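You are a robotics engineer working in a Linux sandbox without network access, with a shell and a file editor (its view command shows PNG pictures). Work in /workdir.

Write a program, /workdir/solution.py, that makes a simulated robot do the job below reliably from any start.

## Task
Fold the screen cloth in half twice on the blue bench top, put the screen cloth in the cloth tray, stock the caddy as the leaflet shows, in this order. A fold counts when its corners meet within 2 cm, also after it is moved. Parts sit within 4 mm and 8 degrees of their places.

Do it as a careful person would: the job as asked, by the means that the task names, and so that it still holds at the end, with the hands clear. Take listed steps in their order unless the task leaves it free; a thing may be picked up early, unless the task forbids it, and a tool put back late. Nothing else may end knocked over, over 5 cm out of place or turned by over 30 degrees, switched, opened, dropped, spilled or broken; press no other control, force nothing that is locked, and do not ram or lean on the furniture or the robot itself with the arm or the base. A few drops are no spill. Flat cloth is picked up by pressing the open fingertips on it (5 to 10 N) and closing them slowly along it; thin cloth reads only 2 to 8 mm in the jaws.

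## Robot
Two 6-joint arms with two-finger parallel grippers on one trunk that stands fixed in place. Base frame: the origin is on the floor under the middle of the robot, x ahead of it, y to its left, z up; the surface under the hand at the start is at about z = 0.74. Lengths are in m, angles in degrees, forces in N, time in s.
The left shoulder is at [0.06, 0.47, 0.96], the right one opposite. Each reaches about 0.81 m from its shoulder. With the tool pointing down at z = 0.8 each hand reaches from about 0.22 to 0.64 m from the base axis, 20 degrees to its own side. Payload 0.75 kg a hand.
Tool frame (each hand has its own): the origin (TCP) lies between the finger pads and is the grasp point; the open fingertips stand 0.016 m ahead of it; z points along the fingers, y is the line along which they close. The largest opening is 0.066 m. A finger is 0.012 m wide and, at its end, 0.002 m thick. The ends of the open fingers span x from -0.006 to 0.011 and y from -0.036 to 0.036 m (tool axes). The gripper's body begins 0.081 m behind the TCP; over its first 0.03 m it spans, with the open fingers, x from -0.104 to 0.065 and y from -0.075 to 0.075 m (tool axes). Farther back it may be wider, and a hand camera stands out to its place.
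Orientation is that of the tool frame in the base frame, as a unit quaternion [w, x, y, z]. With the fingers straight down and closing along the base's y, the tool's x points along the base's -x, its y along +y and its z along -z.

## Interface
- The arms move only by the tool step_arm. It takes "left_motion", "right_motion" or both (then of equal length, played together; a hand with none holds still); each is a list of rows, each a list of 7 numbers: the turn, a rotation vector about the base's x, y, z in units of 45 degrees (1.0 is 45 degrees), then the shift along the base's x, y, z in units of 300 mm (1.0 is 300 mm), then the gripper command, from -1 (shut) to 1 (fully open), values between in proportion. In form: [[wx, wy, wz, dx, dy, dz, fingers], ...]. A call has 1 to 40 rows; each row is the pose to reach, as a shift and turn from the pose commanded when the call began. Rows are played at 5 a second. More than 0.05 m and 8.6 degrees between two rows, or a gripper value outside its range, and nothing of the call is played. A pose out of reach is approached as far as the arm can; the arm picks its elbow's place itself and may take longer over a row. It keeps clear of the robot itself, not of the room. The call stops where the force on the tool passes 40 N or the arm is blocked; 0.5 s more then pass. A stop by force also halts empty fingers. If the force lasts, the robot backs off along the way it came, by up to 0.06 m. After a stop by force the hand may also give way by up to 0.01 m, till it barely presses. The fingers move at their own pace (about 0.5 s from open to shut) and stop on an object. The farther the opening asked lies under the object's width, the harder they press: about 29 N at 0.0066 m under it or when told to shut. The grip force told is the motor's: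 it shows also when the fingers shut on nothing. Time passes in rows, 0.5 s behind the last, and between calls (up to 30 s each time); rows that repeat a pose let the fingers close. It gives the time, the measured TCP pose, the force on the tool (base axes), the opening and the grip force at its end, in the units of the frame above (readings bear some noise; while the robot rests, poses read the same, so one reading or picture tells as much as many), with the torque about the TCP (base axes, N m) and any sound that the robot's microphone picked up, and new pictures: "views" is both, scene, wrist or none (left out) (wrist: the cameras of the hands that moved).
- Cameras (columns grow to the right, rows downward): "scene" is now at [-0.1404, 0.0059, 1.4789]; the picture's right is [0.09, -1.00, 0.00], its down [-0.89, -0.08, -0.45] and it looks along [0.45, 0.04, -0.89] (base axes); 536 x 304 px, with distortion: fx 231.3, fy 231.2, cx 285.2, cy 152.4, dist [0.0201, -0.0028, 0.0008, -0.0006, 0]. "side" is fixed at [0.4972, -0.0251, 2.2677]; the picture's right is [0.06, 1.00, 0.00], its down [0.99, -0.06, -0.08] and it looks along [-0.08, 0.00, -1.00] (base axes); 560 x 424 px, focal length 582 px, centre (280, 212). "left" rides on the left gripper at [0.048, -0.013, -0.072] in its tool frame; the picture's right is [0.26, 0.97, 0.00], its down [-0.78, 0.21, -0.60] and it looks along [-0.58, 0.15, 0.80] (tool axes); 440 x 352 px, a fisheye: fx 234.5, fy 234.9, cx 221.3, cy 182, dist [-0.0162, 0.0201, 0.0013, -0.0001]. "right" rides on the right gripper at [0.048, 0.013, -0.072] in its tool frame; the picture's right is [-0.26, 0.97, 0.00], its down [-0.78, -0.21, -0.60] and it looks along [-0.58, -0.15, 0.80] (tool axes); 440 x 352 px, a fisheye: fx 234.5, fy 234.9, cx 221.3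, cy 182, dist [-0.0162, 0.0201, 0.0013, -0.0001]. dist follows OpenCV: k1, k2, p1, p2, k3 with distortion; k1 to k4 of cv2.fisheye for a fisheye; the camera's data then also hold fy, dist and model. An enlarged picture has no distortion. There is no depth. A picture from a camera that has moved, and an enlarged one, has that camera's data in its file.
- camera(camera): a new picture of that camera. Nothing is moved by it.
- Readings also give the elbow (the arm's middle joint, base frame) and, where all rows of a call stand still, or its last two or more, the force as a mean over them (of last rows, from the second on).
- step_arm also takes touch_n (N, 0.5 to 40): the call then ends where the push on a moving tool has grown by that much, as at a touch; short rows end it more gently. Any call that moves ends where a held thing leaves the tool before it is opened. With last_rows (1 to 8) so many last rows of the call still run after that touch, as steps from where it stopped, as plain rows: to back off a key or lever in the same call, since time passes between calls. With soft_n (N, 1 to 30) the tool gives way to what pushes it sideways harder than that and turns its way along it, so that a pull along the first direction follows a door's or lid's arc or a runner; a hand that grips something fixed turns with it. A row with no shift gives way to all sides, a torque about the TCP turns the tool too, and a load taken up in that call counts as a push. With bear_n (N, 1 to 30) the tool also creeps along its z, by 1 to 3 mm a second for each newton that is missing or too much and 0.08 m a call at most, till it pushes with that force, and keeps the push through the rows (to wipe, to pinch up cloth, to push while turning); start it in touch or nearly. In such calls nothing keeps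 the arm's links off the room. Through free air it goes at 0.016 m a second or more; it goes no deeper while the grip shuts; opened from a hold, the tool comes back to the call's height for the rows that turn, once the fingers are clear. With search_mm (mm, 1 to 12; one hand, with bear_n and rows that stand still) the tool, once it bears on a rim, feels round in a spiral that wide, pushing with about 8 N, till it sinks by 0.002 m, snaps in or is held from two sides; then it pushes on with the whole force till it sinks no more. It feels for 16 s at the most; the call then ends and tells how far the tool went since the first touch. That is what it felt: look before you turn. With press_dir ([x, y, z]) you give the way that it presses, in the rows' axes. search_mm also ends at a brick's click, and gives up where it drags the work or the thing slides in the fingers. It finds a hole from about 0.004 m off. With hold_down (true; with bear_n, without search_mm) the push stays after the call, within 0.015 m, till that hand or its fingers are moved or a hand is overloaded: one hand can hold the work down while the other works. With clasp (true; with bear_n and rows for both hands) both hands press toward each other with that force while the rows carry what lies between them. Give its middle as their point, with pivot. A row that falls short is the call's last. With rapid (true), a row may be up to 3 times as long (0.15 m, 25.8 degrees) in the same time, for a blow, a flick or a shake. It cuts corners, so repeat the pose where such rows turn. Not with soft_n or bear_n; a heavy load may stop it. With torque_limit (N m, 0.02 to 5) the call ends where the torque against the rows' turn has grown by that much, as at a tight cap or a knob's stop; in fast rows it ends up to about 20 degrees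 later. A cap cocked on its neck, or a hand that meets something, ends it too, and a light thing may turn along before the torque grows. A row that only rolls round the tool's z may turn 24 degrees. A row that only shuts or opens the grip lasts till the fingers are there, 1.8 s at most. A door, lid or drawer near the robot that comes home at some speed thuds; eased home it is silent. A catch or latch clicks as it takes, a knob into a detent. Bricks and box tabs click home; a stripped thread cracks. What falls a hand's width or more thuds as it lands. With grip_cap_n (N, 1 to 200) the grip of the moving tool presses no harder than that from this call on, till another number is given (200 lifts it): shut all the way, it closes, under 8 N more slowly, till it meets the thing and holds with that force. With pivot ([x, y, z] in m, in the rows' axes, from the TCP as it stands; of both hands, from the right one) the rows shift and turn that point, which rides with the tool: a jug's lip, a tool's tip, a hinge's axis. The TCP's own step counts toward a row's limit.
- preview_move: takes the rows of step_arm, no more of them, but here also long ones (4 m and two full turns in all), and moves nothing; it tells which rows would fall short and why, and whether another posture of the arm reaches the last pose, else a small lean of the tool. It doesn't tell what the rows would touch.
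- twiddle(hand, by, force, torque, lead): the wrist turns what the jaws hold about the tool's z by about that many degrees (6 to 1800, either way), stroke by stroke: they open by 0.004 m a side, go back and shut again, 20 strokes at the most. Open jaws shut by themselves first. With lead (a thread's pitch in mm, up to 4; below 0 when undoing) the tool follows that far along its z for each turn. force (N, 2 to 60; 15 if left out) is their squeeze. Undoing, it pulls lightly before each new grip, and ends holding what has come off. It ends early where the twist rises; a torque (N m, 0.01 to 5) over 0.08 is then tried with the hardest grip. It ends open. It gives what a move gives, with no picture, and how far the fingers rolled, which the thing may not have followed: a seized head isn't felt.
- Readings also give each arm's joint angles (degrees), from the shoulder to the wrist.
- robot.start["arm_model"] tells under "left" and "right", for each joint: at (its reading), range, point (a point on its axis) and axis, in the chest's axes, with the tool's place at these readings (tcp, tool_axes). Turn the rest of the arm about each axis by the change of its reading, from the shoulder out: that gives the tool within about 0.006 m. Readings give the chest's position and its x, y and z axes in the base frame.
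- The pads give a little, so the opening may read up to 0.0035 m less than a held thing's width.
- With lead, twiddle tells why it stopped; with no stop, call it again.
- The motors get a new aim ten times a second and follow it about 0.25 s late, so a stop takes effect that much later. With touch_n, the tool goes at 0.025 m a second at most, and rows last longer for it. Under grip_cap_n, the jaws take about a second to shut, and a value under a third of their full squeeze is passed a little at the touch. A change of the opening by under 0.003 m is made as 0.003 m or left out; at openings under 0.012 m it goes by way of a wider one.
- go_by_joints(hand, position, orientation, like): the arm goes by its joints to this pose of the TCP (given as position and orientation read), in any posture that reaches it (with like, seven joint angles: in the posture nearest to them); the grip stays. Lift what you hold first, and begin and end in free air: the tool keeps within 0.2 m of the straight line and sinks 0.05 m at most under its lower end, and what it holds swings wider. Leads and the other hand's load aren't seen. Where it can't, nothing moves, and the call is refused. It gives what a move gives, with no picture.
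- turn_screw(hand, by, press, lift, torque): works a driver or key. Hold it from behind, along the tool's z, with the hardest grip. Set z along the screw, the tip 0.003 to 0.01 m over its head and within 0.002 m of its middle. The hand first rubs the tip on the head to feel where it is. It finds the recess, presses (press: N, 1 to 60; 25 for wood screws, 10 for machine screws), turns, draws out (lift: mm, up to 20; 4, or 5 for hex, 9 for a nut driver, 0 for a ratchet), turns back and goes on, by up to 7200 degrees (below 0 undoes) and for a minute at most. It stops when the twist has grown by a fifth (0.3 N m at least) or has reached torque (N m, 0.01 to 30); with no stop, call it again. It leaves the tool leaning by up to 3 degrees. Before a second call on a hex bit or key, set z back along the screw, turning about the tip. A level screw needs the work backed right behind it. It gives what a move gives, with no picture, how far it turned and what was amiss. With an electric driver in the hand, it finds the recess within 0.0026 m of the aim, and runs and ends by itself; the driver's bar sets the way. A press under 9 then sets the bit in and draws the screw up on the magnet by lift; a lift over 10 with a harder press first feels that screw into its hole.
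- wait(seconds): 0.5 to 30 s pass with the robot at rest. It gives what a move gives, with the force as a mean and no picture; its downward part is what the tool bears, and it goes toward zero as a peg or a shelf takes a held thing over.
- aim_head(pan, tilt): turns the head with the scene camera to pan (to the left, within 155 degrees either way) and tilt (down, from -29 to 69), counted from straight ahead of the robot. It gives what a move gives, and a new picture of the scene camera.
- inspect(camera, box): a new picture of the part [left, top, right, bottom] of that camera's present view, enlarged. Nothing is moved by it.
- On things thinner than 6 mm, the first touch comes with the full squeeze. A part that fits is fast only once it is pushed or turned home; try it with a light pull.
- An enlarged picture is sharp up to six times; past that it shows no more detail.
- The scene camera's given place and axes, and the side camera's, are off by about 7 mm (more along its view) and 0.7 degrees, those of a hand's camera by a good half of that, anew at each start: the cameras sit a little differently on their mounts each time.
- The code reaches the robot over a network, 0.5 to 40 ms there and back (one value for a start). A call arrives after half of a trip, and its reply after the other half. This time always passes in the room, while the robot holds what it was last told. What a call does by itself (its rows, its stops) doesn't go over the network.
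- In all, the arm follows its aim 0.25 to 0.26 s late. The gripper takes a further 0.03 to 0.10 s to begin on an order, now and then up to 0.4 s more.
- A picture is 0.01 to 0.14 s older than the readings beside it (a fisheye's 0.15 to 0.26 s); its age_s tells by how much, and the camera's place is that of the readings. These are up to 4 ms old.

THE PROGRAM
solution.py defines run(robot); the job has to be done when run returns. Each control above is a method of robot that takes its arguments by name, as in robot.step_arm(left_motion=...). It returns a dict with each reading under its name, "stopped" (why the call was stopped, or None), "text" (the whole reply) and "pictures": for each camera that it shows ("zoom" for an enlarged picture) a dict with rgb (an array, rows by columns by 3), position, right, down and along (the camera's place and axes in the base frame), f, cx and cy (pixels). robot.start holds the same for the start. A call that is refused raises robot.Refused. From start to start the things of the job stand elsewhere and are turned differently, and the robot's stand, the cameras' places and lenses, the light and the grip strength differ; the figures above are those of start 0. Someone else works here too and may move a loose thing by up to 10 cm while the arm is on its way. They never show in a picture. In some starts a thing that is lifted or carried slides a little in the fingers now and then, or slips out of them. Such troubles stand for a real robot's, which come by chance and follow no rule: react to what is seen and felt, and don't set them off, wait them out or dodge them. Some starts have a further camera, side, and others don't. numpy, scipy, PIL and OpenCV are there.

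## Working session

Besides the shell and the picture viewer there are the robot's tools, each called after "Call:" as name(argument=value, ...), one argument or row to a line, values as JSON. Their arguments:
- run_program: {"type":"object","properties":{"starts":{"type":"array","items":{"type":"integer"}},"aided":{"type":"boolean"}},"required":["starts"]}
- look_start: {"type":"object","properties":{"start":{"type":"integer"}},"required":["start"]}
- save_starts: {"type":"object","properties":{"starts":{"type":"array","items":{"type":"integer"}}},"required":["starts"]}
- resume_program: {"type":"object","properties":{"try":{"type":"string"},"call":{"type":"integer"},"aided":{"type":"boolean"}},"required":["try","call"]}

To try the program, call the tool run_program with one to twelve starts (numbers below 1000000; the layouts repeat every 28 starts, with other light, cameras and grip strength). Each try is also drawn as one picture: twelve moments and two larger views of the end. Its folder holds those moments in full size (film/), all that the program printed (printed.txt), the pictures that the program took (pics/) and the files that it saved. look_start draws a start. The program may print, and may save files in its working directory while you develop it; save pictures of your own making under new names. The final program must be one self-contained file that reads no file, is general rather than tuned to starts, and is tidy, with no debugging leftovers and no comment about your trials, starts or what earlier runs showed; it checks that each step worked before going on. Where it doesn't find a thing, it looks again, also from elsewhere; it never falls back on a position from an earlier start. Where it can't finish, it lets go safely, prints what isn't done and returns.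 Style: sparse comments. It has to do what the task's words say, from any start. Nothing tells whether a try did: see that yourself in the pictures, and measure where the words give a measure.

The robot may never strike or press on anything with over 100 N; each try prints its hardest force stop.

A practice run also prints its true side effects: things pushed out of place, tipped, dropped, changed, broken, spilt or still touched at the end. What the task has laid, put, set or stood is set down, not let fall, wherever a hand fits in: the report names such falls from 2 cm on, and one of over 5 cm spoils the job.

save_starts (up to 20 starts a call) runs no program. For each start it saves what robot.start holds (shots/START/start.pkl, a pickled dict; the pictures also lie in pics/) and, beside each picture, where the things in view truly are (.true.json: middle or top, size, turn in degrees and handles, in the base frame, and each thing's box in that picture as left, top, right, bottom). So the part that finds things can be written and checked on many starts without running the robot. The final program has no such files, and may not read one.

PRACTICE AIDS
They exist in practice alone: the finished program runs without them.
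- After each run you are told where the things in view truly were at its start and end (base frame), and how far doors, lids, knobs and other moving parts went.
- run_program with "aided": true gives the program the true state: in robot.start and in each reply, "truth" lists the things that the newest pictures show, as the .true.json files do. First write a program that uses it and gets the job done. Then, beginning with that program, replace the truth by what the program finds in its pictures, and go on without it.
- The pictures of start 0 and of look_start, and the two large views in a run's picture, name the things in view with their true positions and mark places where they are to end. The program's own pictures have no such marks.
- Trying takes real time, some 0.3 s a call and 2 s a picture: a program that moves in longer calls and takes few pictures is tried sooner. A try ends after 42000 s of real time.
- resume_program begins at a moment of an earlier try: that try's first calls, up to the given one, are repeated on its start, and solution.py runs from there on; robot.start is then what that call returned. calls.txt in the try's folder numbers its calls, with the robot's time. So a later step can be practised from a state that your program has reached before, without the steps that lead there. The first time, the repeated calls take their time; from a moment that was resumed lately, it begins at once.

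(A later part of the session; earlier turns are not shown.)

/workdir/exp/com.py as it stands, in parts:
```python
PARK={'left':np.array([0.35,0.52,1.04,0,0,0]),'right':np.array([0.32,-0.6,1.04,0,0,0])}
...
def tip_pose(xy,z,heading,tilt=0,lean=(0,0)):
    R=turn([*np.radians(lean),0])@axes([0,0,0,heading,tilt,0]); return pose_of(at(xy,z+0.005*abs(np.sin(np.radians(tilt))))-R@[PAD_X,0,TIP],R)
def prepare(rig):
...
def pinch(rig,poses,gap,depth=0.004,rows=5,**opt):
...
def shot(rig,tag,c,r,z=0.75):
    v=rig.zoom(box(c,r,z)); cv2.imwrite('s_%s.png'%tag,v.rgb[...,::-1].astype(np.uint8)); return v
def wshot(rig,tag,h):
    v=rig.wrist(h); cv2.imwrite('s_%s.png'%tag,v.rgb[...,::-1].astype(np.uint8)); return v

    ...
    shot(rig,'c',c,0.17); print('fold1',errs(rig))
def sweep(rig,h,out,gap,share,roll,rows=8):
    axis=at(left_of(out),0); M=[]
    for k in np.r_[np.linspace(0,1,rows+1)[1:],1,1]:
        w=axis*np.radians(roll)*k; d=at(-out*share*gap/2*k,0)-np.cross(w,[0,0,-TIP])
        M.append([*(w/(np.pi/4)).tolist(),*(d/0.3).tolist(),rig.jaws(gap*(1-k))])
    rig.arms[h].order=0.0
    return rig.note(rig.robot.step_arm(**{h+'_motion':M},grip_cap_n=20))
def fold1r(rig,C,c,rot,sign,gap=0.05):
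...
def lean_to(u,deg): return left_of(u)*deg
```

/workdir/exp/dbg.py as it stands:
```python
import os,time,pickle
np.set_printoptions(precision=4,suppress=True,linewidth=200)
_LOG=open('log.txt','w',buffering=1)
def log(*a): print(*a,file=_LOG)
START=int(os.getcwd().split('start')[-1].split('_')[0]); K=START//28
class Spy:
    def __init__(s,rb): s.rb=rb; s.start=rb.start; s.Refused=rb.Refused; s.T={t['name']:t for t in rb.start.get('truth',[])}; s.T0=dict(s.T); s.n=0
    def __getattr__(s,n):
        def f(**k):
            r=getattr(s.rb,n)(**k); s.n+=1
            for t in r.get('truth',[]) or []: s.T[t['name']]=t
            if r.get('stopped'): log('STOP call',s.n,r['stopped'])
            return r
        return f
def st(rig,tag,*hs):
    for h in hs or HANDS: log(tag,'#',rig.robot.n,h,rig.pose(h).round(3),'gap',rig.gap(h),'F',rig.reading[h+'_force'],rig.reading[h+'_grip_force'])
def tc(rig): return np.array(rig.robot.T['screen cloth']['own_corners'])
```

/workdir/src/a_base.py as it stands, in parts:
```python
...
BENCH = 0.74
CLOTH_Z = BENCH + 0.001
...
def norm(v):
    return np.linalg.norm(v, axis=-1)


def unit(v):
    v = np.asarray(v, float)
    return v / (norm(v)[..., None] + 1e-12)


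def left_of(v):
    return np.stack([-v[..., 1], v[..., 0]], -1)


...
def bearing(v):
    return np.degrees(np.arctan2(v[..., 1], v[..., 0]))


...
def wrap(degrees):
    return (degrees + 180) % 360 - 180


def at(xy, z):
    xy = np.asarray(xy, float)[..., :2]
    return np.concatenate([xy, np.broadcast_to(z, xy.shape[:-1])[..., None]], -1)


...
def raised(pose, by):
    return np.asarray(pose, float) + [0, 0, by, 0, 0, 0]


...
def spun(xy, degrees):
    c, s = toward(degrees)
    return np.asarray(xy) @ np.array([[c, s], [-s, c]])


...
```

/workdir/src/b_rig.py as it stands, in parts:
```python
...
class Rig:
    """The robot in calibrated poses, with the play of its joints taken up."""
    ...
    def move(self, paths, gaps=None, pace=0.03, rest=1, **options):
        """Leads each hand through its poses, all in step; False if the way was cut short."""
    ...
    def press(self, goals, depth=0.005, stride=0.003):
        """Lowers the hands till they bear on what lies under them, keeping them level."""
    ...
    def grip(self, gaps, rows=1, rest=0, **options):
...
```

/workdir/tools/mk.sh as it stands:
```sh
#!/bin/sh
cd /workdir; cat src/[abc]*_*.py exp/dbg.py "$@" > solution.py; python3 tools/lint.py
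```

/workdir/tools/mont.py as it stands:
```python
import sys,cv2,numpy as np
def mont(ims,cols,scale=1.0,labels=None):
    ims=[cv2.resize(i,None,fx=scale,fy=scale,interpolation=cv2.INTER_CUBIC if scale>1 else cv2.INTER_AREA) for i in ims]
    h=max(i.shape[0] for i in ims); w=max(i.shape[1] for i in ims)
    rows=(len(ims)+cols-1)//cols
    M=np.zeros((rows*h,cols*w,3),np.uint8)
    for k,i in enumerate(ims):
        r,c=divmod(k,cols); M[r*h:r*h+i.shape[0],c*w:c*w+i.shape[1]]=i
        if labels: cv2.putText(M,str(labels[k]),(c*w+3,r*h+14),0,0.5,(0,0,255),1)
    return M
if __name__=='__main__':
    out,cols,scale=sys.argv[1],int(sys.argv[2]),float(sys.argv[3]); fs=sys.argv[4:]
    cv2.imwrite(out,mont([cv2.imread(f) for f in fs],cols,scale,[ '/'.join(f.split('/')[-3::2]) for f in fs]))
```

View /workdir/v/m.png

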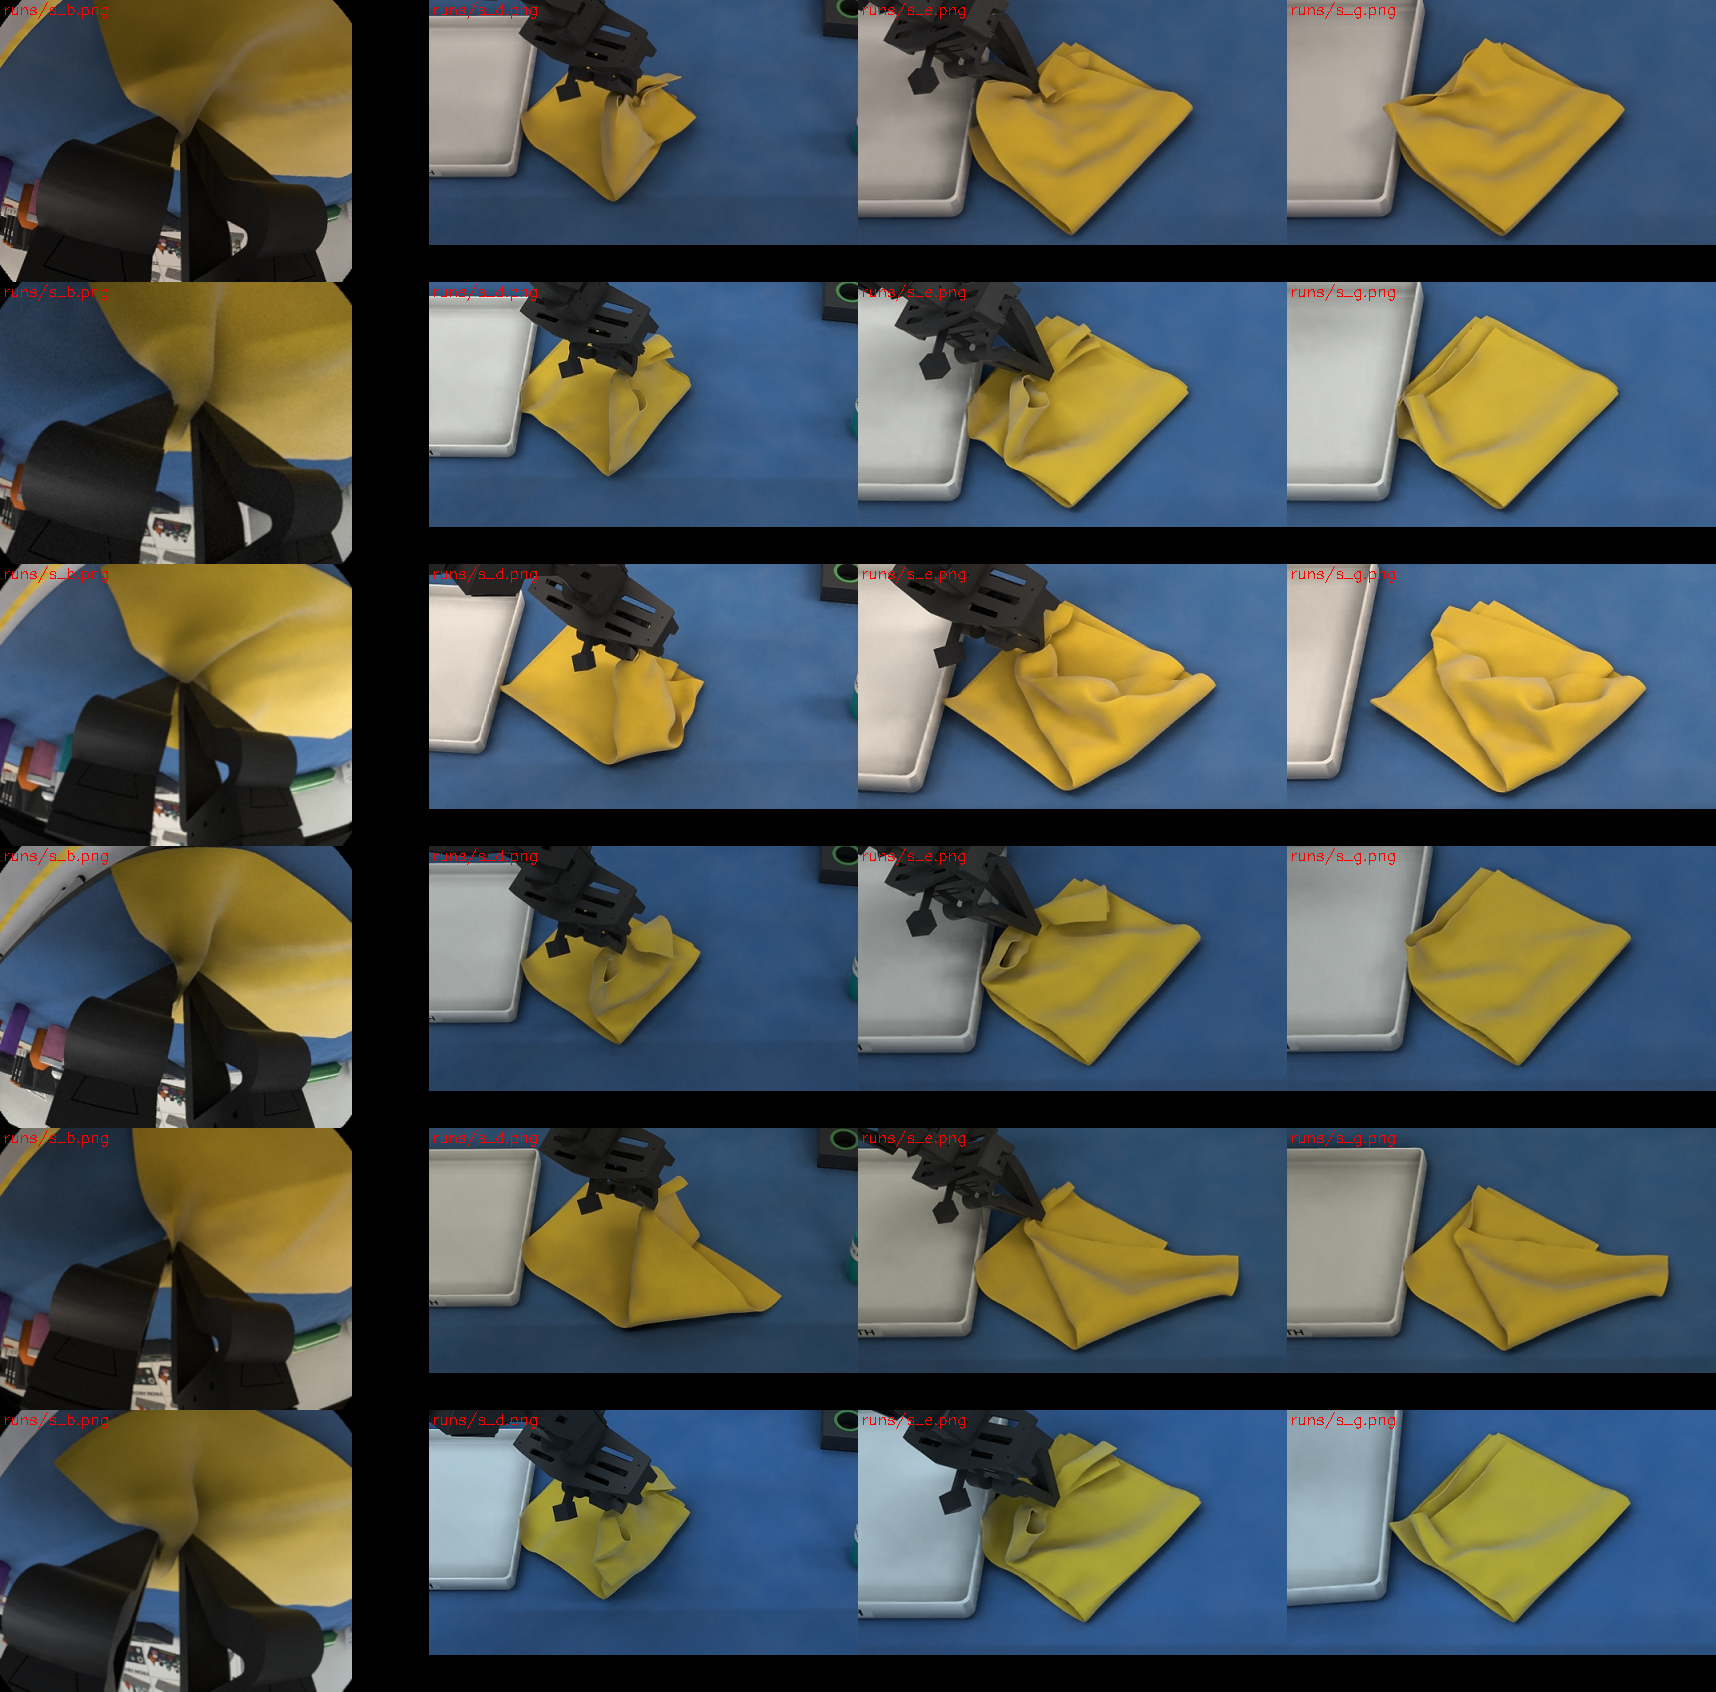

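```bash
cd /workdir
f=""; for s in 50 106 162; do for t in e f g; do f="$f runs/018_start$s/s_$t.png"; done; done; python3 tools/mont.py v/m.png 3 1.2 $f; for s in 50 162; do tail -22 runs/018_start$s/log.txt | grep '\[\[\|^ \[' | paste - - - - | tr -s ' '; done
```

```text
[[ 0.51 0.135 0.741]	 [ 0.341 -0.088 0.75 ]	 [ 0.333 -0.093 0.747]	 [ 0.51 0.123 0.741]]
[[0.518 0.151 0.741]	 [0.406 0.026 0.819]	 [0.409 0.027 0.834]	 [0.519 0.142 0.741]]
[[0.518 0.151 0.741]	 [0.461 0.096 0.769]	 [0.466 0.104 0.784]	 [0.519 0.142 0.741]]
[[0.518 0.151 0.741]	 [0.495 0.13 0.754]	 [0.507 0.149 0.745]	 [0.519 0.142 0.741]]
[[ 0.513 0.14 0.741]	 [ 0.332 -0.09 0.741]	 [ 0.334 -0.099 0.741]	 [ 0.512 0.13 0.742]]
[[0.52 0.15 0.741]	 [0.409 0.026 0.812]	 [0.404 0.021 0.823]	 [0.521 0.142 0.741]]
[[0.52 0.15 0.741]	 [0.463 0.09 0.766]	 [0.471 0.092 0.779]	 [0.521 0.142 0.742]]
[[0.52 0.15 0.741]	 [0.504 0.131 0.749]	 [0.516 0.145 0.744]	 [0.521 0.142 0.741]]
```

View /workdir/v/m.png

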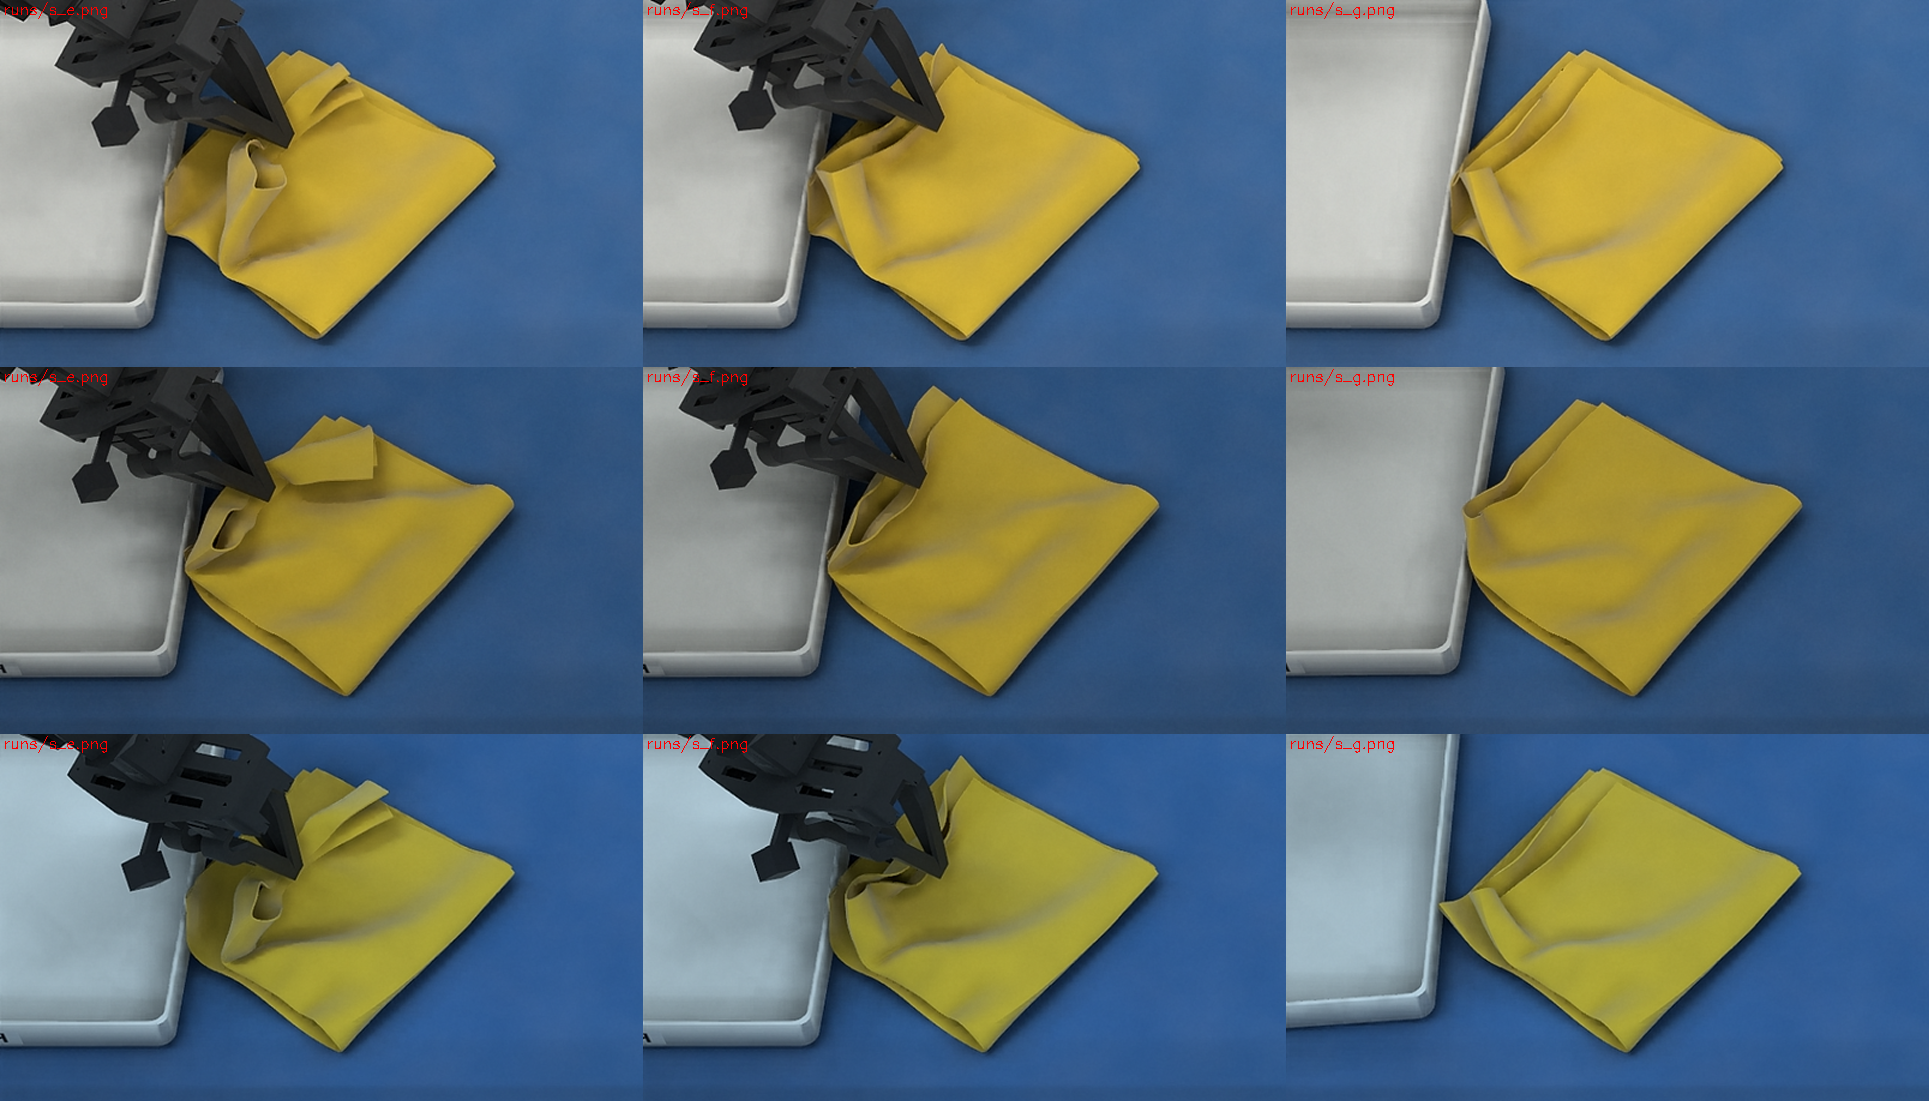

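```bash
cd /workdir; python3 - <<'EOF'
s=open('exp/com.py').read()
s=s.replace("def sweep(rig,h,out,gap,share,roll,rows=8):","def sweep(rig,h,out,gap,share,roll,rows=8,pre=0):").replace("d=at(-out*share*gap/2*k,0)","d=at(-out*(share*gap/2*k+pre*min(1,3*k)),0)")
s+='''
def edge_pinch(rig,h,pa,out,gap,roll=2,pre=0.010,depth=0.003):
    rig.move({h:raised(pa,0.08)},{h:gap}); rig.move({h:raised(pa,0.025)},pace=0.02); rig.move({h:raised(pa,0.012)},pace=0.012)
    rig.press({h:pa},depth); st(rig,'bear',h); log('err',rig.pose(h)-pa); p0=rig.pose(h)
    if sweep(rig,h,out,gap,1,roll,pre=pre)['stopped']: rig.grip({h:0},rest=2)
    st(rig,'shut',h); log('shift %.1f'%((p0-rig.pose(h))[:2]@out*1000))
def rel(rig,u,v):
    T=tc(rig); return ' '.join('(%.0f %.0f %.0f)'%tuple(1000*np.array([(t-T[0])[:2]@u,(t-T[0])[:2]@v,t[2]-0.741])) for t in T[[3,2,1]])+' max %.0f'%(1000*norm(T[:,None]-T).max())
def fold2(rig,D,d,gap=0.064,inset=0.07,lean=25,pre=0.010,peak=0.105):
    h='left'; Q=tc(rig)[:,:2]+D; A,B=(Q[0]+Q[3])/2,(Q[1]+Q[2])/2; u=unit(A-B); v=left_of(u)*np.sign(left_of(u)@d)
    end=B+v*inset+u*min((Q[1]-B)@u,(Q[2]-B)@u); hd=bearing(-v); tilt=20
    U=lambda tag:log(tag,((tc(rig)[:,:2]+D-end)@u*1000).round(),((tc(rig)[:,:2]+D-end)@v*1000).round())
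    pose=lambda s,z,ln:tip_pose(end+u*s,z,hd,tilt,lean_to(u,ln)); U('u0')
    edge_pinch(rig,h,pose(gap/2-0.006,CLOTH_Z+0.001,-2.0),-u,gap,pre=pre); wshot(rig,'b',h); U('u1')
    s0=(rig.pose(h)[:2]-end)@u; mid=0.15
    rig.move({h:[pose(s0+0.01,BENCH+0.035,0),pose(s0+0.045,BENCH+0.075,lean*0.2),pose(mid,BENCH+peak,lean*0.5)]},pace=0.015); g=rig.gap(h); shot(rig,'d',end+u*0.2,0.13,0.76); U('u2')
    Q=tc(rig)[:,:2]+D; s1=((Q[0]+Q[3])/2-end)@u-s0+0.002
    rig.move({h:[pose(s1-0.05,BENCH+0.075,lean*0.8),pose(s1-0.015,BENCH+0.035,lean),pose(s1,BENCH+0.018,lean)]},pace=0.012); st(rig,'end',h); wshot(rig,'e',h); U('u3')
    rig.move({h:[pose(s1+0.006,BENCH+0.026,lean)]},{h:0.03},pace=0.003,grip_cap_n=200)
    rig.move({h:[pose(s1+0.03,BENCH+0.04,lean),pose(s1+0.06,BENCH+0.09,lean)]},pace=0.008)
    rig.move({h:rig.pose(h)+[0,0.1,0.15,0,0,0]})
    shot(rig,'g',end+u*0.22,0.11); U('u4'); print('fold2',g,rel(rig,u,v)); return u,v
'''
open('exp/com.py','w').write(s)
EOF
cat > exp/e14.py <<'EOF'
def run(robot):
    rig=Rig(Spy(robot)); t0=time.time(); h='left'; V=K%6
    scene,C=prepare(rig); D=(C-tc(rig)[:,:2]).mean(0); c=np.array([0.385,0.02])
    d=fold1r(rig,C,c,-35,-1)
    u,v=fold2(rig,D,d,pre=[0.010,0.016][V%2])
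    Q=tc(rig)[:,:2]+D; O=Q.mean(0); tray=np.array(rig.robot.T['cloth tray inside']['top'][:2])+D; FL=0.746
    Cc=O-u*0.143+v*0.143; g=unit(Cc-O)
    if V in(0,1,5):
        g2=unit(np.array([-1.,1])); a0,a1=bearing(g),bearing(g2); a0=a1+wrap(a0-a1)
        if V==5:
            gap=0.055; ins=gap-0.012; off=90; edge_pinch(rig,h,tip_pose(Cc+g*(0.012-gap/2),CLOTH_Z,a0+off,0,lean_to(g,4)),g,gap)
        else:
            ins=0.036; off=180; pinch(rig,{h:tip_pose(Cc-g*ins,CLOTH_Z+0.006,a0+off)},0.042,0.003,6)
        start=Cc-g*ins; L=0.208-ins; goal=tray+g2*(0.104-ins); top=L+0.04 if V!=1 else 0.11
    else:
        g2=np.array([0,1.]); gap=0.064; ins=0.058
        if V==4: g=-u; E=O-u*0.143+v*0.075; g2=np.array([-1.,0]); off=90
        else: g=u; E=O+v*0.07+u*max((Q-O)@u); off=-90
        a0,a1=bearing(g),bearing(g2); a0=a1+wrap(a0-a1)
        edge_pinch(rig,h,tip_pose(E+g*(0.006-gap/2),CLOTH_Z+0.002,a0+off,0,lean_to(g,4)),g,gap,4)
        start=E-g*ins; L=0.148-ins; goal=tray+g2*(0.074-ins); top=L+0.06 if V!=3 else 0.075
    wshot(rig,'h',h); P=lambda xy,z,a:tip_pose(xy,z,a+off)
    if V in(1,3):
        rig.move({h:[P(start,BENCH+0.04,a0),P(start+(goal-start)*0.15,BENCH+top,a0+(a1-a0)*0.3),P(goal-g2*0.1,BENCH+top,a1)]},pace=0.012); gp=rig.gap(h); shot(rig,'i',goal-g2*0.12,0.13,0.78)
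        rig.move({h:[P(goal-g2*0.03,FL+0.04,a1),P(goal,FL+0.016,a1)]},pace=0.012)
    else:
        s=goal-g2*L
        rig.move({h:[P(start,BENCH+0.04,a0),P(start-g*L*0.6,BENCH+top,a0)]},pace=0.015); rig.move({h:[P(s,BENCH+top,a1)]},pace=0.015,rest=5); gp=rig.gap(h); shot(rig,'i',s,0.13,0.8)
        rig.move({h:[P(s,FL+L+0.005,a1),P(s+g2*0.03,FL+L-0.022,a1),P(s+g2*L*0.55,FL+L*0.52,a1),P(goal-g2*0.02,FL+0.03,a1),P(goal,FL+0.016,a1)]},pace=0.012)
    rig.grip({h:0.03},rows=4,rest=2,grip_cap_n=200); rig.move({h:[raised(rig.pose(h),0.1),PARK[h]+[0,0.1,0,0,0,0]]})
    shot(rig,'j',tray,0.13); u2,v2=(spun(w,a1-a0) for w in(u,v)); print('tray',gp,rel(rig,u2,v2),round(time.time()-t0))
EOF
tools/mk.sh exp/com.py exp/e14.py
```

```text
(no output)
```

Call:
run_program(
  starts=[22,50,78,106,134,162],
  aided=true,
)

```text
start 22: the program ran to its end; ended at 108 s after 63 calls; force stops 1, the hardest at 40 N; side effects: none; picture: runs/019_start22/film.png
truly, at the start (base frame, m): screen cloth middle [0.412, 0.011, 0.741], its own corners [[0.261, 0.159, 0.741], [0.263, -0.139, 0.741], [0.562, -0.132, 0.742], [0.558, 0.157, 0.741]], 99% lying open; blue bench top top [0.585, -0.025, 0.74], turned -90.0 degrees; cloth tray inside top [0.435, 0.31, 0.744], turned -90.0 degrees; cleaning caddy middle [0.577, -0.285, 0.754], turned -97.0 degrees; solvent bottle middle [0.511, -0.472, 0.793], turned 170.0 degrees; screen spray middle [0.366, -0.189, 0.794], turned -3.0 degrees; finger cot tube middle [0.316, -0.332, 0.775], turned 171.0 degrees; air blower middle [0.382, -0.337, 0.794], turned 148.0 degrees; swab tube middle [0.463, -0.348, 0.783], turned 85.0 degrees; lens brush middle [0.312, -0.475, 0.78], turned 7.0 degrees; inspection torch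 middle [0.297, -0.263, 0.782], turned -175.0 degrees; sticker tub middle [0.367, -0.267, 0.769], turned 161.0 degrees; cloth tray middle [0.435, 0.31, 0.752], turned -90.0 degrees
truly, at the end (base frame, m): screen cloth middle [0.429, 0.332, 0.763], its own corners [[0.473, 0.29, 0.746], [0.474, 0.256, 0.75], [0.506, 0.27, 0.745], [0.467, 0.283, 0.745]], 19% lying open; blue bench top top [0.585, -0.025, 0.74], turned -90.0 degrees; cloth tray inside top [0.435, 0.31, 0.744], turned -90.0 degrees; cleaning caddy middle [0.577, -0.285, 0.754], turned -97.0 degrees; solvent bottle middle [0.511, -0.472, 0.793], turned 170.0 degrees; screen spray middle [0.366, -0.189, 0.794], turned -3.0 degrees; finger cot tube middle [0.316, -0.332, 0.775], turned 171.0 degrees; air blower middle [0.382, -0.337, 0.794], turned 148.0 degrees; swab tube middle [0.463, -0.348, 0.783], turned 85.0 degrees; lens brush middle [0.312, -0.475, 0.78], turned 7.0 degrees; inspection torch middle [0.297, -0.263, 0.782], turned -175.0 degrees; sticker tub middle [0.367, -0.267, 0.769], turned 161.0 degrees; cloth tray middle [0.435, 0.31, 0.752], turned -90.0 degrees
fold1 03:[-3. 11.  0.] 12:[-1.  4. -2.] 01
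fold2 0.0034 (-7 -8 0) (-4 0 2) (-28 -1 16) max 33
tray 0.0022 (-6 -7 4) (33 -20 4) (1 -34 9) max 41 262

start 50: the program ran to its end; ended at 105 s after 59 calls; force stops 0; side effects: none; picture: runs/019_start50/film.png
truly, at the start (base frame, m): screen cloth middle [0.412, 0.011, 0.741], its own corners [[0.261, 0.159, 0.741], [0.263, -0.139, 0.741], [0.562, -0.132, 0.742], [0.558, 0.157, 0.741]], 99% lying open; blue bench top top [0.585, -0.025, 0.74], turned -90.0 degrees; cloth tray inside top [0.435, 0.31, 0.744], turned -90.0 degrees; cleaning caddy middle [0.577, -0.285, 0.754], turned -97.0 degrees; solvent bottle middle [0.511, -0.472, 0.793], turned 170.0 degrees; screen spray middle [0.366, -0.189, 0.794], turned -3.0 degrees; finger cot tube middle [0.316, -0.332, 0.775], turned 171.0 degrees; air blower middle [0.382, -0.337, 0.794], turned 148.0 degrees; swab tube middle [0.463, -0.348, 0.783], turned 85.0 degrees; lens brush middle [0.312, -0.475, 0.78], turned 7.0 degrees; inspection torch middle [0.297, -0.263, 0.782], turned -175.0 degrees; sticker tub middle [0.367, -0.267, 0.769], turned 161.0 degrees; cloth tray middle [0.435, 0.31, 0.752], turned -90.0 degrees; leaflet middle [0.811, -0.232, 0.873], turned -87.0 degrees
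truly, at the end (base frame, m): screen cloth middle [0.406, 0.282, 0.756], its own corners [[0.486, 0.204, 0.749], [0.485, 0.245, 0.756], [0.452, 0.217, 0.745], [0.492, 0.224, 0.754]], 21% lying open; blue bench top top [0.585, -0.025, 0.74], turned -90.0 degrees; cloth tray inside top [0.435, 0.31, 0.744], turned -90.0 degrees; cleaning caddy middle [0.577, -0.285, 0.754], turned -97.0 degrees; solvent bottle middle [0.511, -0.472, 0.793], turned 170.0 degrees; screen spray middle [0.366, -0.189, 0.794], turned -3.0 degrees; finger cot tube middle [0.316, -0.332, 0.775], turned 171.0 degrees; air blower middle [0.382, -0.337, 0.794], turned 148.0 degrees; swab tube middle [0.463, -0.348, 0.783], turned 85.0 degrees; lens brush middle [0.312, -0.475, 0.78], turned 7.0 degrees; inspection torch middle [0.297, -0.263, 0.782], turned -175.0 degrees; sticker tub middle [0.367, -0.267, 0.769], turned 161.0 degrees; cloth tray middle [0.435, 0.31, 0.752], turned -90.0 degrees
fold1 03:[-1.  7.  0.] 12:[ 0.  1. -2.] 01
fold2 0.0032 (-9 -5 1) (8 16 0) (-20 10 7) max 30
tray 0.0028 (6 20 13) (-34 13 4) (-1 41 15) max 45 252

start 78: the program ran to its end; ended at 106 s after 58 calls; force stops 0; side effects: none; picture: runs/019_start78/film.png
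truly, at the start (base frame, m): screen cloth middle [0.412, 0.011, 0.741], its own corners [[0.261, 0.159, 0.741], [0.263, -0.139, 0.741], [0.562, -0.132, 0.742], [0.558, 0.157, 0.741]], 99% lying open; blue bench top top [0.585, -0.025, 0.74], turned -90.0 degrees; cloth tray inside top [0.435, 0.31, 0.744], turned -90.0 degrees; cleaning caddy middle [0.577, -0.285, 0.754], turned -97.0 degrees; solvent bottle middle [0.511, -0.472, 0.793], turned 170.0 degrees; screen spray middle [0.366, -0.189, 0.794], turned -3.0 degrees; finger cot tube middle [0.316, -0.332, 0.775], turned 171.0 degrees; air blower middle [0.382, -0.337, 0.794], turned 148.0 degrees; swab tube middle [0.463, -0.348, 0.783], turned 85.0 degrees; lens brush middle [0.312, -0.475, 0.78], turned 7.0 degrees; inspection torch middle [0.297, -0.263, 0.782], turned -175.0 degrees; sticker tub middle [0.367, -0.267, 0.769], turned 161.0 degrees; cloth tray middle [0.435, 0.31, 0.752], turned -90.0 degrees
truly, at the end (base frame, m): screen cloth middle [0.427, 0.23, 0.752], its own corners [[0.498, 0.111, 0.741], [0.447, 0.291, 0.748], [0.51, 0.353, 0.745], [0.471, 0.149, 0.741]], 43% lying open; blue bench top top [0.585, -0.025, 0.74], turned -90.0 degrees; cloth tray inside top [0.435, 0.31, 0.744], turned -90.0 degrees; cleaning caddy middle [0.577, -0.285, 0.754], turned -97.0 degrees; solvent bottle middle [0.511, -0.472, 0.793], turned 170.0 degrees; screen spray middle [0.366, -0.189, 0.794], turned -3.0 degrees; finger cot tube middle [0.316, -0.332, 0.775], turned 171.0 degrees; air blower middle [0.382, -0.337, 0.794], turned 148.0 degrees; swab tube middle [0.463, -0.348, 0.783], turned 85.0 degrees; lens brush middle [0.312, -0.475, 0.78], turned 7.0 degrees; inspection torch middle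 [0.297, -0.263, 0.782], turned -175.0 degrees; sticker tub middle [0.367, -0.267, 0.769], turned 161.0 degrees; cloth tray middle [0.435, 0.31, 0.752], turned -90.0 degrees
fold1 03:[ 20. -28.   1.] 12:[-12.  -9.  -
fold2 0.0043 (10 27 1) (4 22 3) (-80 70 7) max 106
tray 0.0099 (38 27 0) (242 -12 4) (180 51 7) max 242 225

start 106: the program ran to its end; ended at 100 s after 56 calls; force stops 0; side effects: none; picture: runs/019_start106/film.png
truly, at the start (base frame, m): screen cloth middle [0.412, 0.011, 0.741], its own corners [[0.261, 0.159, 0.741], [0.263, -0.139, 0.741], [0.562, -0.132, 0.742], [0.558, 0.157, 0.741]], 99% lying open; blue bench top top [0.585, -0.025, 0.74], turned -90.0 degrees; cloth tray inside top [0.435, 0.31, 0.744], turned -90.0 degrees; cleaning caddy middle [0.577, -0.285, 0.754], turned -97.0 degrees; solvent bottle middle [0.511, -0.472, 0.793], turned 170.0 degrees; screen spray middle [0.366, -0.189, 0.794], turned -3.0 degrees; finger cot tube middle [0.316, -0.332, 0.775], turned 171.0 degrees; air blower middle [0.382, -0.336, 0.794], turned 148.0 degrees; swab tube middle [0.463, -0.348, 0.783], turned 85.0 degrees; lens brush middle [0.313, -0.475, 0.78], turned 7.0 degrees; inspection torch middle [0.297, -0.263, 0.782], turned -175.0 degrees; sticker tub middle [0.367, -0.267, 0.769], turned 161.0 degrees; cloth tray middle [0.435, 0.31, 0.752], turned -90.0 degrees
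truly, at the end (base frame, m): screen cloth middle [0.441, 0.298, 0.749], its own corners [[0.499, 0.369, 0.745], [0.506, 0.367, 0.752], [0.501, 0.385, 0.745], [0.507, 0.368, 0.746]], 26% lying open; blue bench top top [0.585, -0.025, 0.74], turned -90.0 degrees; cloth tray inside top [0.435, 0.31, 0.744], turned -90.0 degrees; cleaning caddy middle [0.577, -0.285, 0.754], turned -97.0 degrees; solvent bottle middle [0.511, -0.472, 0.793], turned 170.0 degrees; screen spray middle [0.366, -0.189, 0.794], turned -3.0 degrees; finger cot tube middle [0.316, -0.332, 0.775], turned 171.0 degrees; air blower middle [0.382, -0.336, 0.794], turned 148.0 degrees; swab tube middle [0.463, -0.348, 0.783], turned 85.0 degrees; lens brush middle [0.313, -0.475, 0.78], turned 7.0 degrees; inspection torch middle [0.297, -0.263, 0.782], turned -175.0 degrees; sticker tub middle [0.367, -0.267, 0.769], turned 161.0 degrees; cloth tray middle [0.435, 0.31, 0.752], turned -90.0 degrees
fold1 03:[-1.  8.  0.] 12:[ 0.  2. -2.] 01
fold2 0.0032 (-9 -6 1) (4 3 1) (-18 5 13) max 25
tray 0.0077 (-1 -8 5) (16 -2 4) (-2 -7 11) max 20 231

start 134: the program ran to its end; ended at 102 s after 58 calls; force stops 0; side effects: none; picture: runs/019_start134/film.png
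truly, at the start (base frame, m): screen cloth middle [0.412, 0.011, 0.741], its own corners [[0.261, 0.159, 0.741], [0.263, -0.139, 0.741], [0.562, -0.132, 0.742], [0.558, 0.157, 0.741]], 99% lying open; blue bench top top [0.585, -0.025, 0.74], turned -90.0 degrees; cloth tray inside top [0.435, 0.31, 0.744], turned -90.0 degrees; cleaning caddy middle [0.577, -0.285, 0.754], turned -97.0 degrees; solvent bottle middle [0.511, -0.472, 0.793], turned 170.0 degrees; screen spray middle [0.366, -0.189, 0.794], turned -3.0 degrees; finger cot tube middle [0.316, -0.332, 0.775], turned 171.0 degrees; air blower middle [0.382, -0.336, 0.794], turned 148.0 degrees; swab tube middle [0.463, -0.348, 0.783], turned 85.0 degrees; lens brush middle [0.313, -0.475, 0.78], turned 7.0 degrees; inspection torch middle [0.297, -0.263, 0.782], turned -175.0 degrees; sticker tub middle [0.367, -0.267, 0.769], turned 161.0 degrees; cloth tray middle [0.435, 0.31, 0.752], turned -90.0 degrees
truly, at the end (base frame, m): screen cloth middle [0.448, 0.305, 0.755], its own corners [[0.445, 0.26, 0.745], [0.495, 0.237, 0.763], [0.507, 0.228, 0.746], [0.508, 0.23, 0.745]], 22% lying open; blue bench top top [0.585, -0.025, 0.74], turned -90.0 degrees; cloth tray inside top [0.435, 0.31, 0.744], turned -90.0 degrees; cleaning caddy middle [0.577, -0.285, 0.754], turned -97.0 degrees; solvent bottle middle [0.511, -0.472, 0.793], turned 170.0 degrees; screen spray middle [0.366, -0.189, 0.794], turned -3.0 degrees; finger cot tube middle [0.316, -0.332, 0.775], turned 171.0 degrees; air blower middle [0.382, -0.336, 0.794], turned 148.0 degrees; swab tube middle [0.463, -0.348, 0.783], turned 85.0 degrees; lens brush middle [0.313, -0.475, 0.78], turned 7.0 degrees; inspection torch middle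 [0.297, -0.263, 0.782], turned -175.0 degrees; sticker tub middle [0.367, -0.267, 0.769], turned 161.0 degrees; cloth tray middle [0.435, 0.31, 0.752], turned -90.0 degrees
fold1 03:[-1.  7. -1.] 12:[-4.  3. -3.] 01
fold2 0.0088 (-4 -5 1) (8 6 0) (-9 11 6) max 19
tray 0.0043 (63 -30 4) (62 -32 5) (50 -23 22) max 70 223

start 162: the program ran to its end; ended at 106 s after 58 calls; force stops 0; side effects: none; picture: runs/019_start162/film.png
truly, at the start (base frame, m): screen cloth middle [0.412, 0.011, 0.741], its own corners [[0.261, 0.159, 0.741], [0.263, -0.139, 0.741], [0.562, -0.132, 0.742], [0.558, 0.157, 0.741]], 99% lying open; blue bench top top [0.585, -0.025, 0.74], turned -90.0 degrees; cloth tray inside top [0.435, 0.31, 0.744], turned -90.0 degrees; cleaning caddy middle [0.577, -0.285, 0.754], turned -97.0 degrees; solvent bottle middle [0.511, -0.472, 0.793], turned 170.0 degrees; screen spray middle [0.366, -0.189, 0.794], turned -3.0 degrees; finger cot tube middle [0.316, -0.332, 0.775], turned 171.0 degrees; air blower middle [0.382, -0.337, 0.794], turned 148.0 degrees; swab tube middle [0.463, -0.348, 0.783], turned 85.0 degrees; lens brush middle [0.312, -0.475, 0.78], turned 7.0 degrees; inspection torch middle [0.297, -0.263, 0.782], turned -175.0 degrees; sticker tub middle [0.367, -0.267, 0.769], turned 161.0 degrees; cloth tray middle [0.435, 0.31, 0.752], turned -90.0 degrees
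truly, at the end (base frame, m): screen cloth middle [0.436, 0.315, 0.75], its own corners [[0.497, 0.251, 0.745], [0.482, 0.233, 0.757], [0.529, 0.263, 0.746], [0.498, 0.256, 0.745]], 28% lying open; blue bench top top [0.585, -0.025, 0.74], turned -90.0 degrees; cloth tray inside top [0.435, 0.31, 0.744], turned -90.0 degrees; cleaning caddy middle [0.577, -0.285, 0.754], turned -97.0 degrees; solvent bottle middle [0.511, -0.472, 0.793], turned 170.0 degrees; screen spray middle [0.366, -0.189, 0.794], turned -3.0 degrees; finger cot tube middle [0.316, -0.332, 0.775], turned 171.0 degrees; air blower middle [0.382, -0.337, 0.794], turned 148.0 degrees; swab tube middle [0.463, -0.348, 0.783], turned 85.0 degrees; lens brush middle [0.312, -0.475, 0.78], turned 7.0 degrees; inspection torch middle [0.297, -0.263, 0.782], turned -175.0 degrees; sticker tub middle [0.367, -0.267, 0.769], turned 161.0 degrees; cloth tray middle [0.435, 0.31, 0.752], turned -90.0 degrees
fold1 03:[-4.  7.  0.] 12:[-1.  3. -2.] 01
fold2 0.0032 (-5 -8 0) (12 3 0) (-17 4 19) max 35
tray 0.0032 (1 5 4) (32 12 5) (-15 -18 16) max 57 226
```

```bash
cd /workdir
f=""; for s in 22 50 78 106 134 162; do for t in c g i j; do f="$f runs/019_start$s/s_$t.png"; done; done; python3 tools/mont.py v/m.png 4 0.8 $f; for s in 22 50 78 106 134 162; do echo $s; grep 'STOP\|^u[0-4]\|^shift\|^err' runs/019_start$s/log.txt | cut -c1-110; done
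```

```text
22
STOP call 17 stopped in row 3 (left hand): the held thing left the tool; the commanded pose is now the measure
u0 [302.   3.  -0. 295.] [-66. -68. -72. -74.]
STOP call 34 stopped in row 2 (left hand): the force on the tool passed its limit at 40 N (the readings are fr
err [ 0.0002  0.0008  0.0034 -1.1802 -0.0689  0.6494]
shift 34.2
u1 [302.  28.  19. 295.] [-66. -53. -46. -74.]
u2 [308. 131. 123. 301.] [-65. -60. -53. -73.]
u3 [308. 220. 222. 301.] [-65. -58. -56. -73.]
u4 [308. 280. 304. 301.] [-65. -66. -65. -73.]
50
u0 [301.   1.  -0. 296.] [-68. -70. -70. -72.]
err [-0.0005 -0.0017  0.0033 -0.3734  0.238  -0.2475]
shift 32.6
u1 [300.  21.  15. 291.] [-67. -50. -52. -72.]
u2 [300. 136. 139. 291.] [-67. -44. -47. -72.]
u3 [300. 219. 243. 291.] [-67. -52. -59. -72.]
u4 [300. 280. 308. 291.] [-67. -58. -51. -72.]
78
u0 [297.  -0.  14. 310.] [-86. -67. -73. -54.]
err [-0.0005 -0.0026  0.0043 -0.1708  0.573  -0.1394]
shift 30.9
u1 [297.  16.  22. 306.] [-85. -26. -45. -57.]
u2 [297. 130. 152. 306.] [-85.  -6. -59. -58.]
u3 [297. 217. 251. 307.] [-85.  -8. -62. -58.]
u4 [297. 217. 301. 307.] [-85. -15. -64. -58.]
err [ 0.0005 -0.0008  0.0014  0.6619  0.1993  0.2174]
shift 36.2
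106
u0 [301.   2.  -0. 295.] [-67. -69. -71. -73.]
err [ 0.0003 -0.0011  0.0023 -0.1579  0.0832 -0.1718]
shift 29.4
u1 [298.  16.  10. 287.] [-67. -47. -46. -73.]
u2 [319. 145. 139. 310.] [-64. -53. -47. -70.]
u3 [319. 245. 245. 310.] [-64. -55. -53. -70.]
u4 [319. 301. 323. 310.] [-64. -59. -61. -70.]
err [ 0.0007 -0.002   0.0028 -0.4245  0.5078 -0.2579]
shift 32.7
134
u0 [299.   0.  -0. 294.] [-68. -68. -72. -72.]
err [ 0.0009 -0.0025  0.0034  0.1591  0.3998 -0.1427]
shift 28.6
u1 [304.  23.  16. 300.] [-68. -39. -53. -72.]
u2 [314. 141. 135. 311.] [-67. -50. -58. -72.]
u3 [314. 250. 245. 311.] [-67. -56. -64. -72.]
u4 [314. 306. 323. 311.] [-67. -56. -61. -72.]
err [ 0.0005 -0.0002  0.0015  0.308  -0.1934 -0.0499]
shift 28.8
162
u0 [301.   2.  -0. 297.] [-66. -69. -71. -74.]
err [ 0.0001 -0.0015  0.0036 -0.0219  0.4382  0.1104]
shift 31.2
u1 [301.  19.  14. 295.] [-66. -43. -47. -74.]
u2 [308. 132. 124. 304.] [-66. -44. -41. -74.]
u3 [308. 233. 227. 304.] [-66. -58. -56. -74.]
u4 [308. 291. 320. 304.] [-66. -62. -63. -74.]
err [ 0.      0.0001  0.0035 -0.8271 -0.0425 -0.0133]
shift 35.9
```

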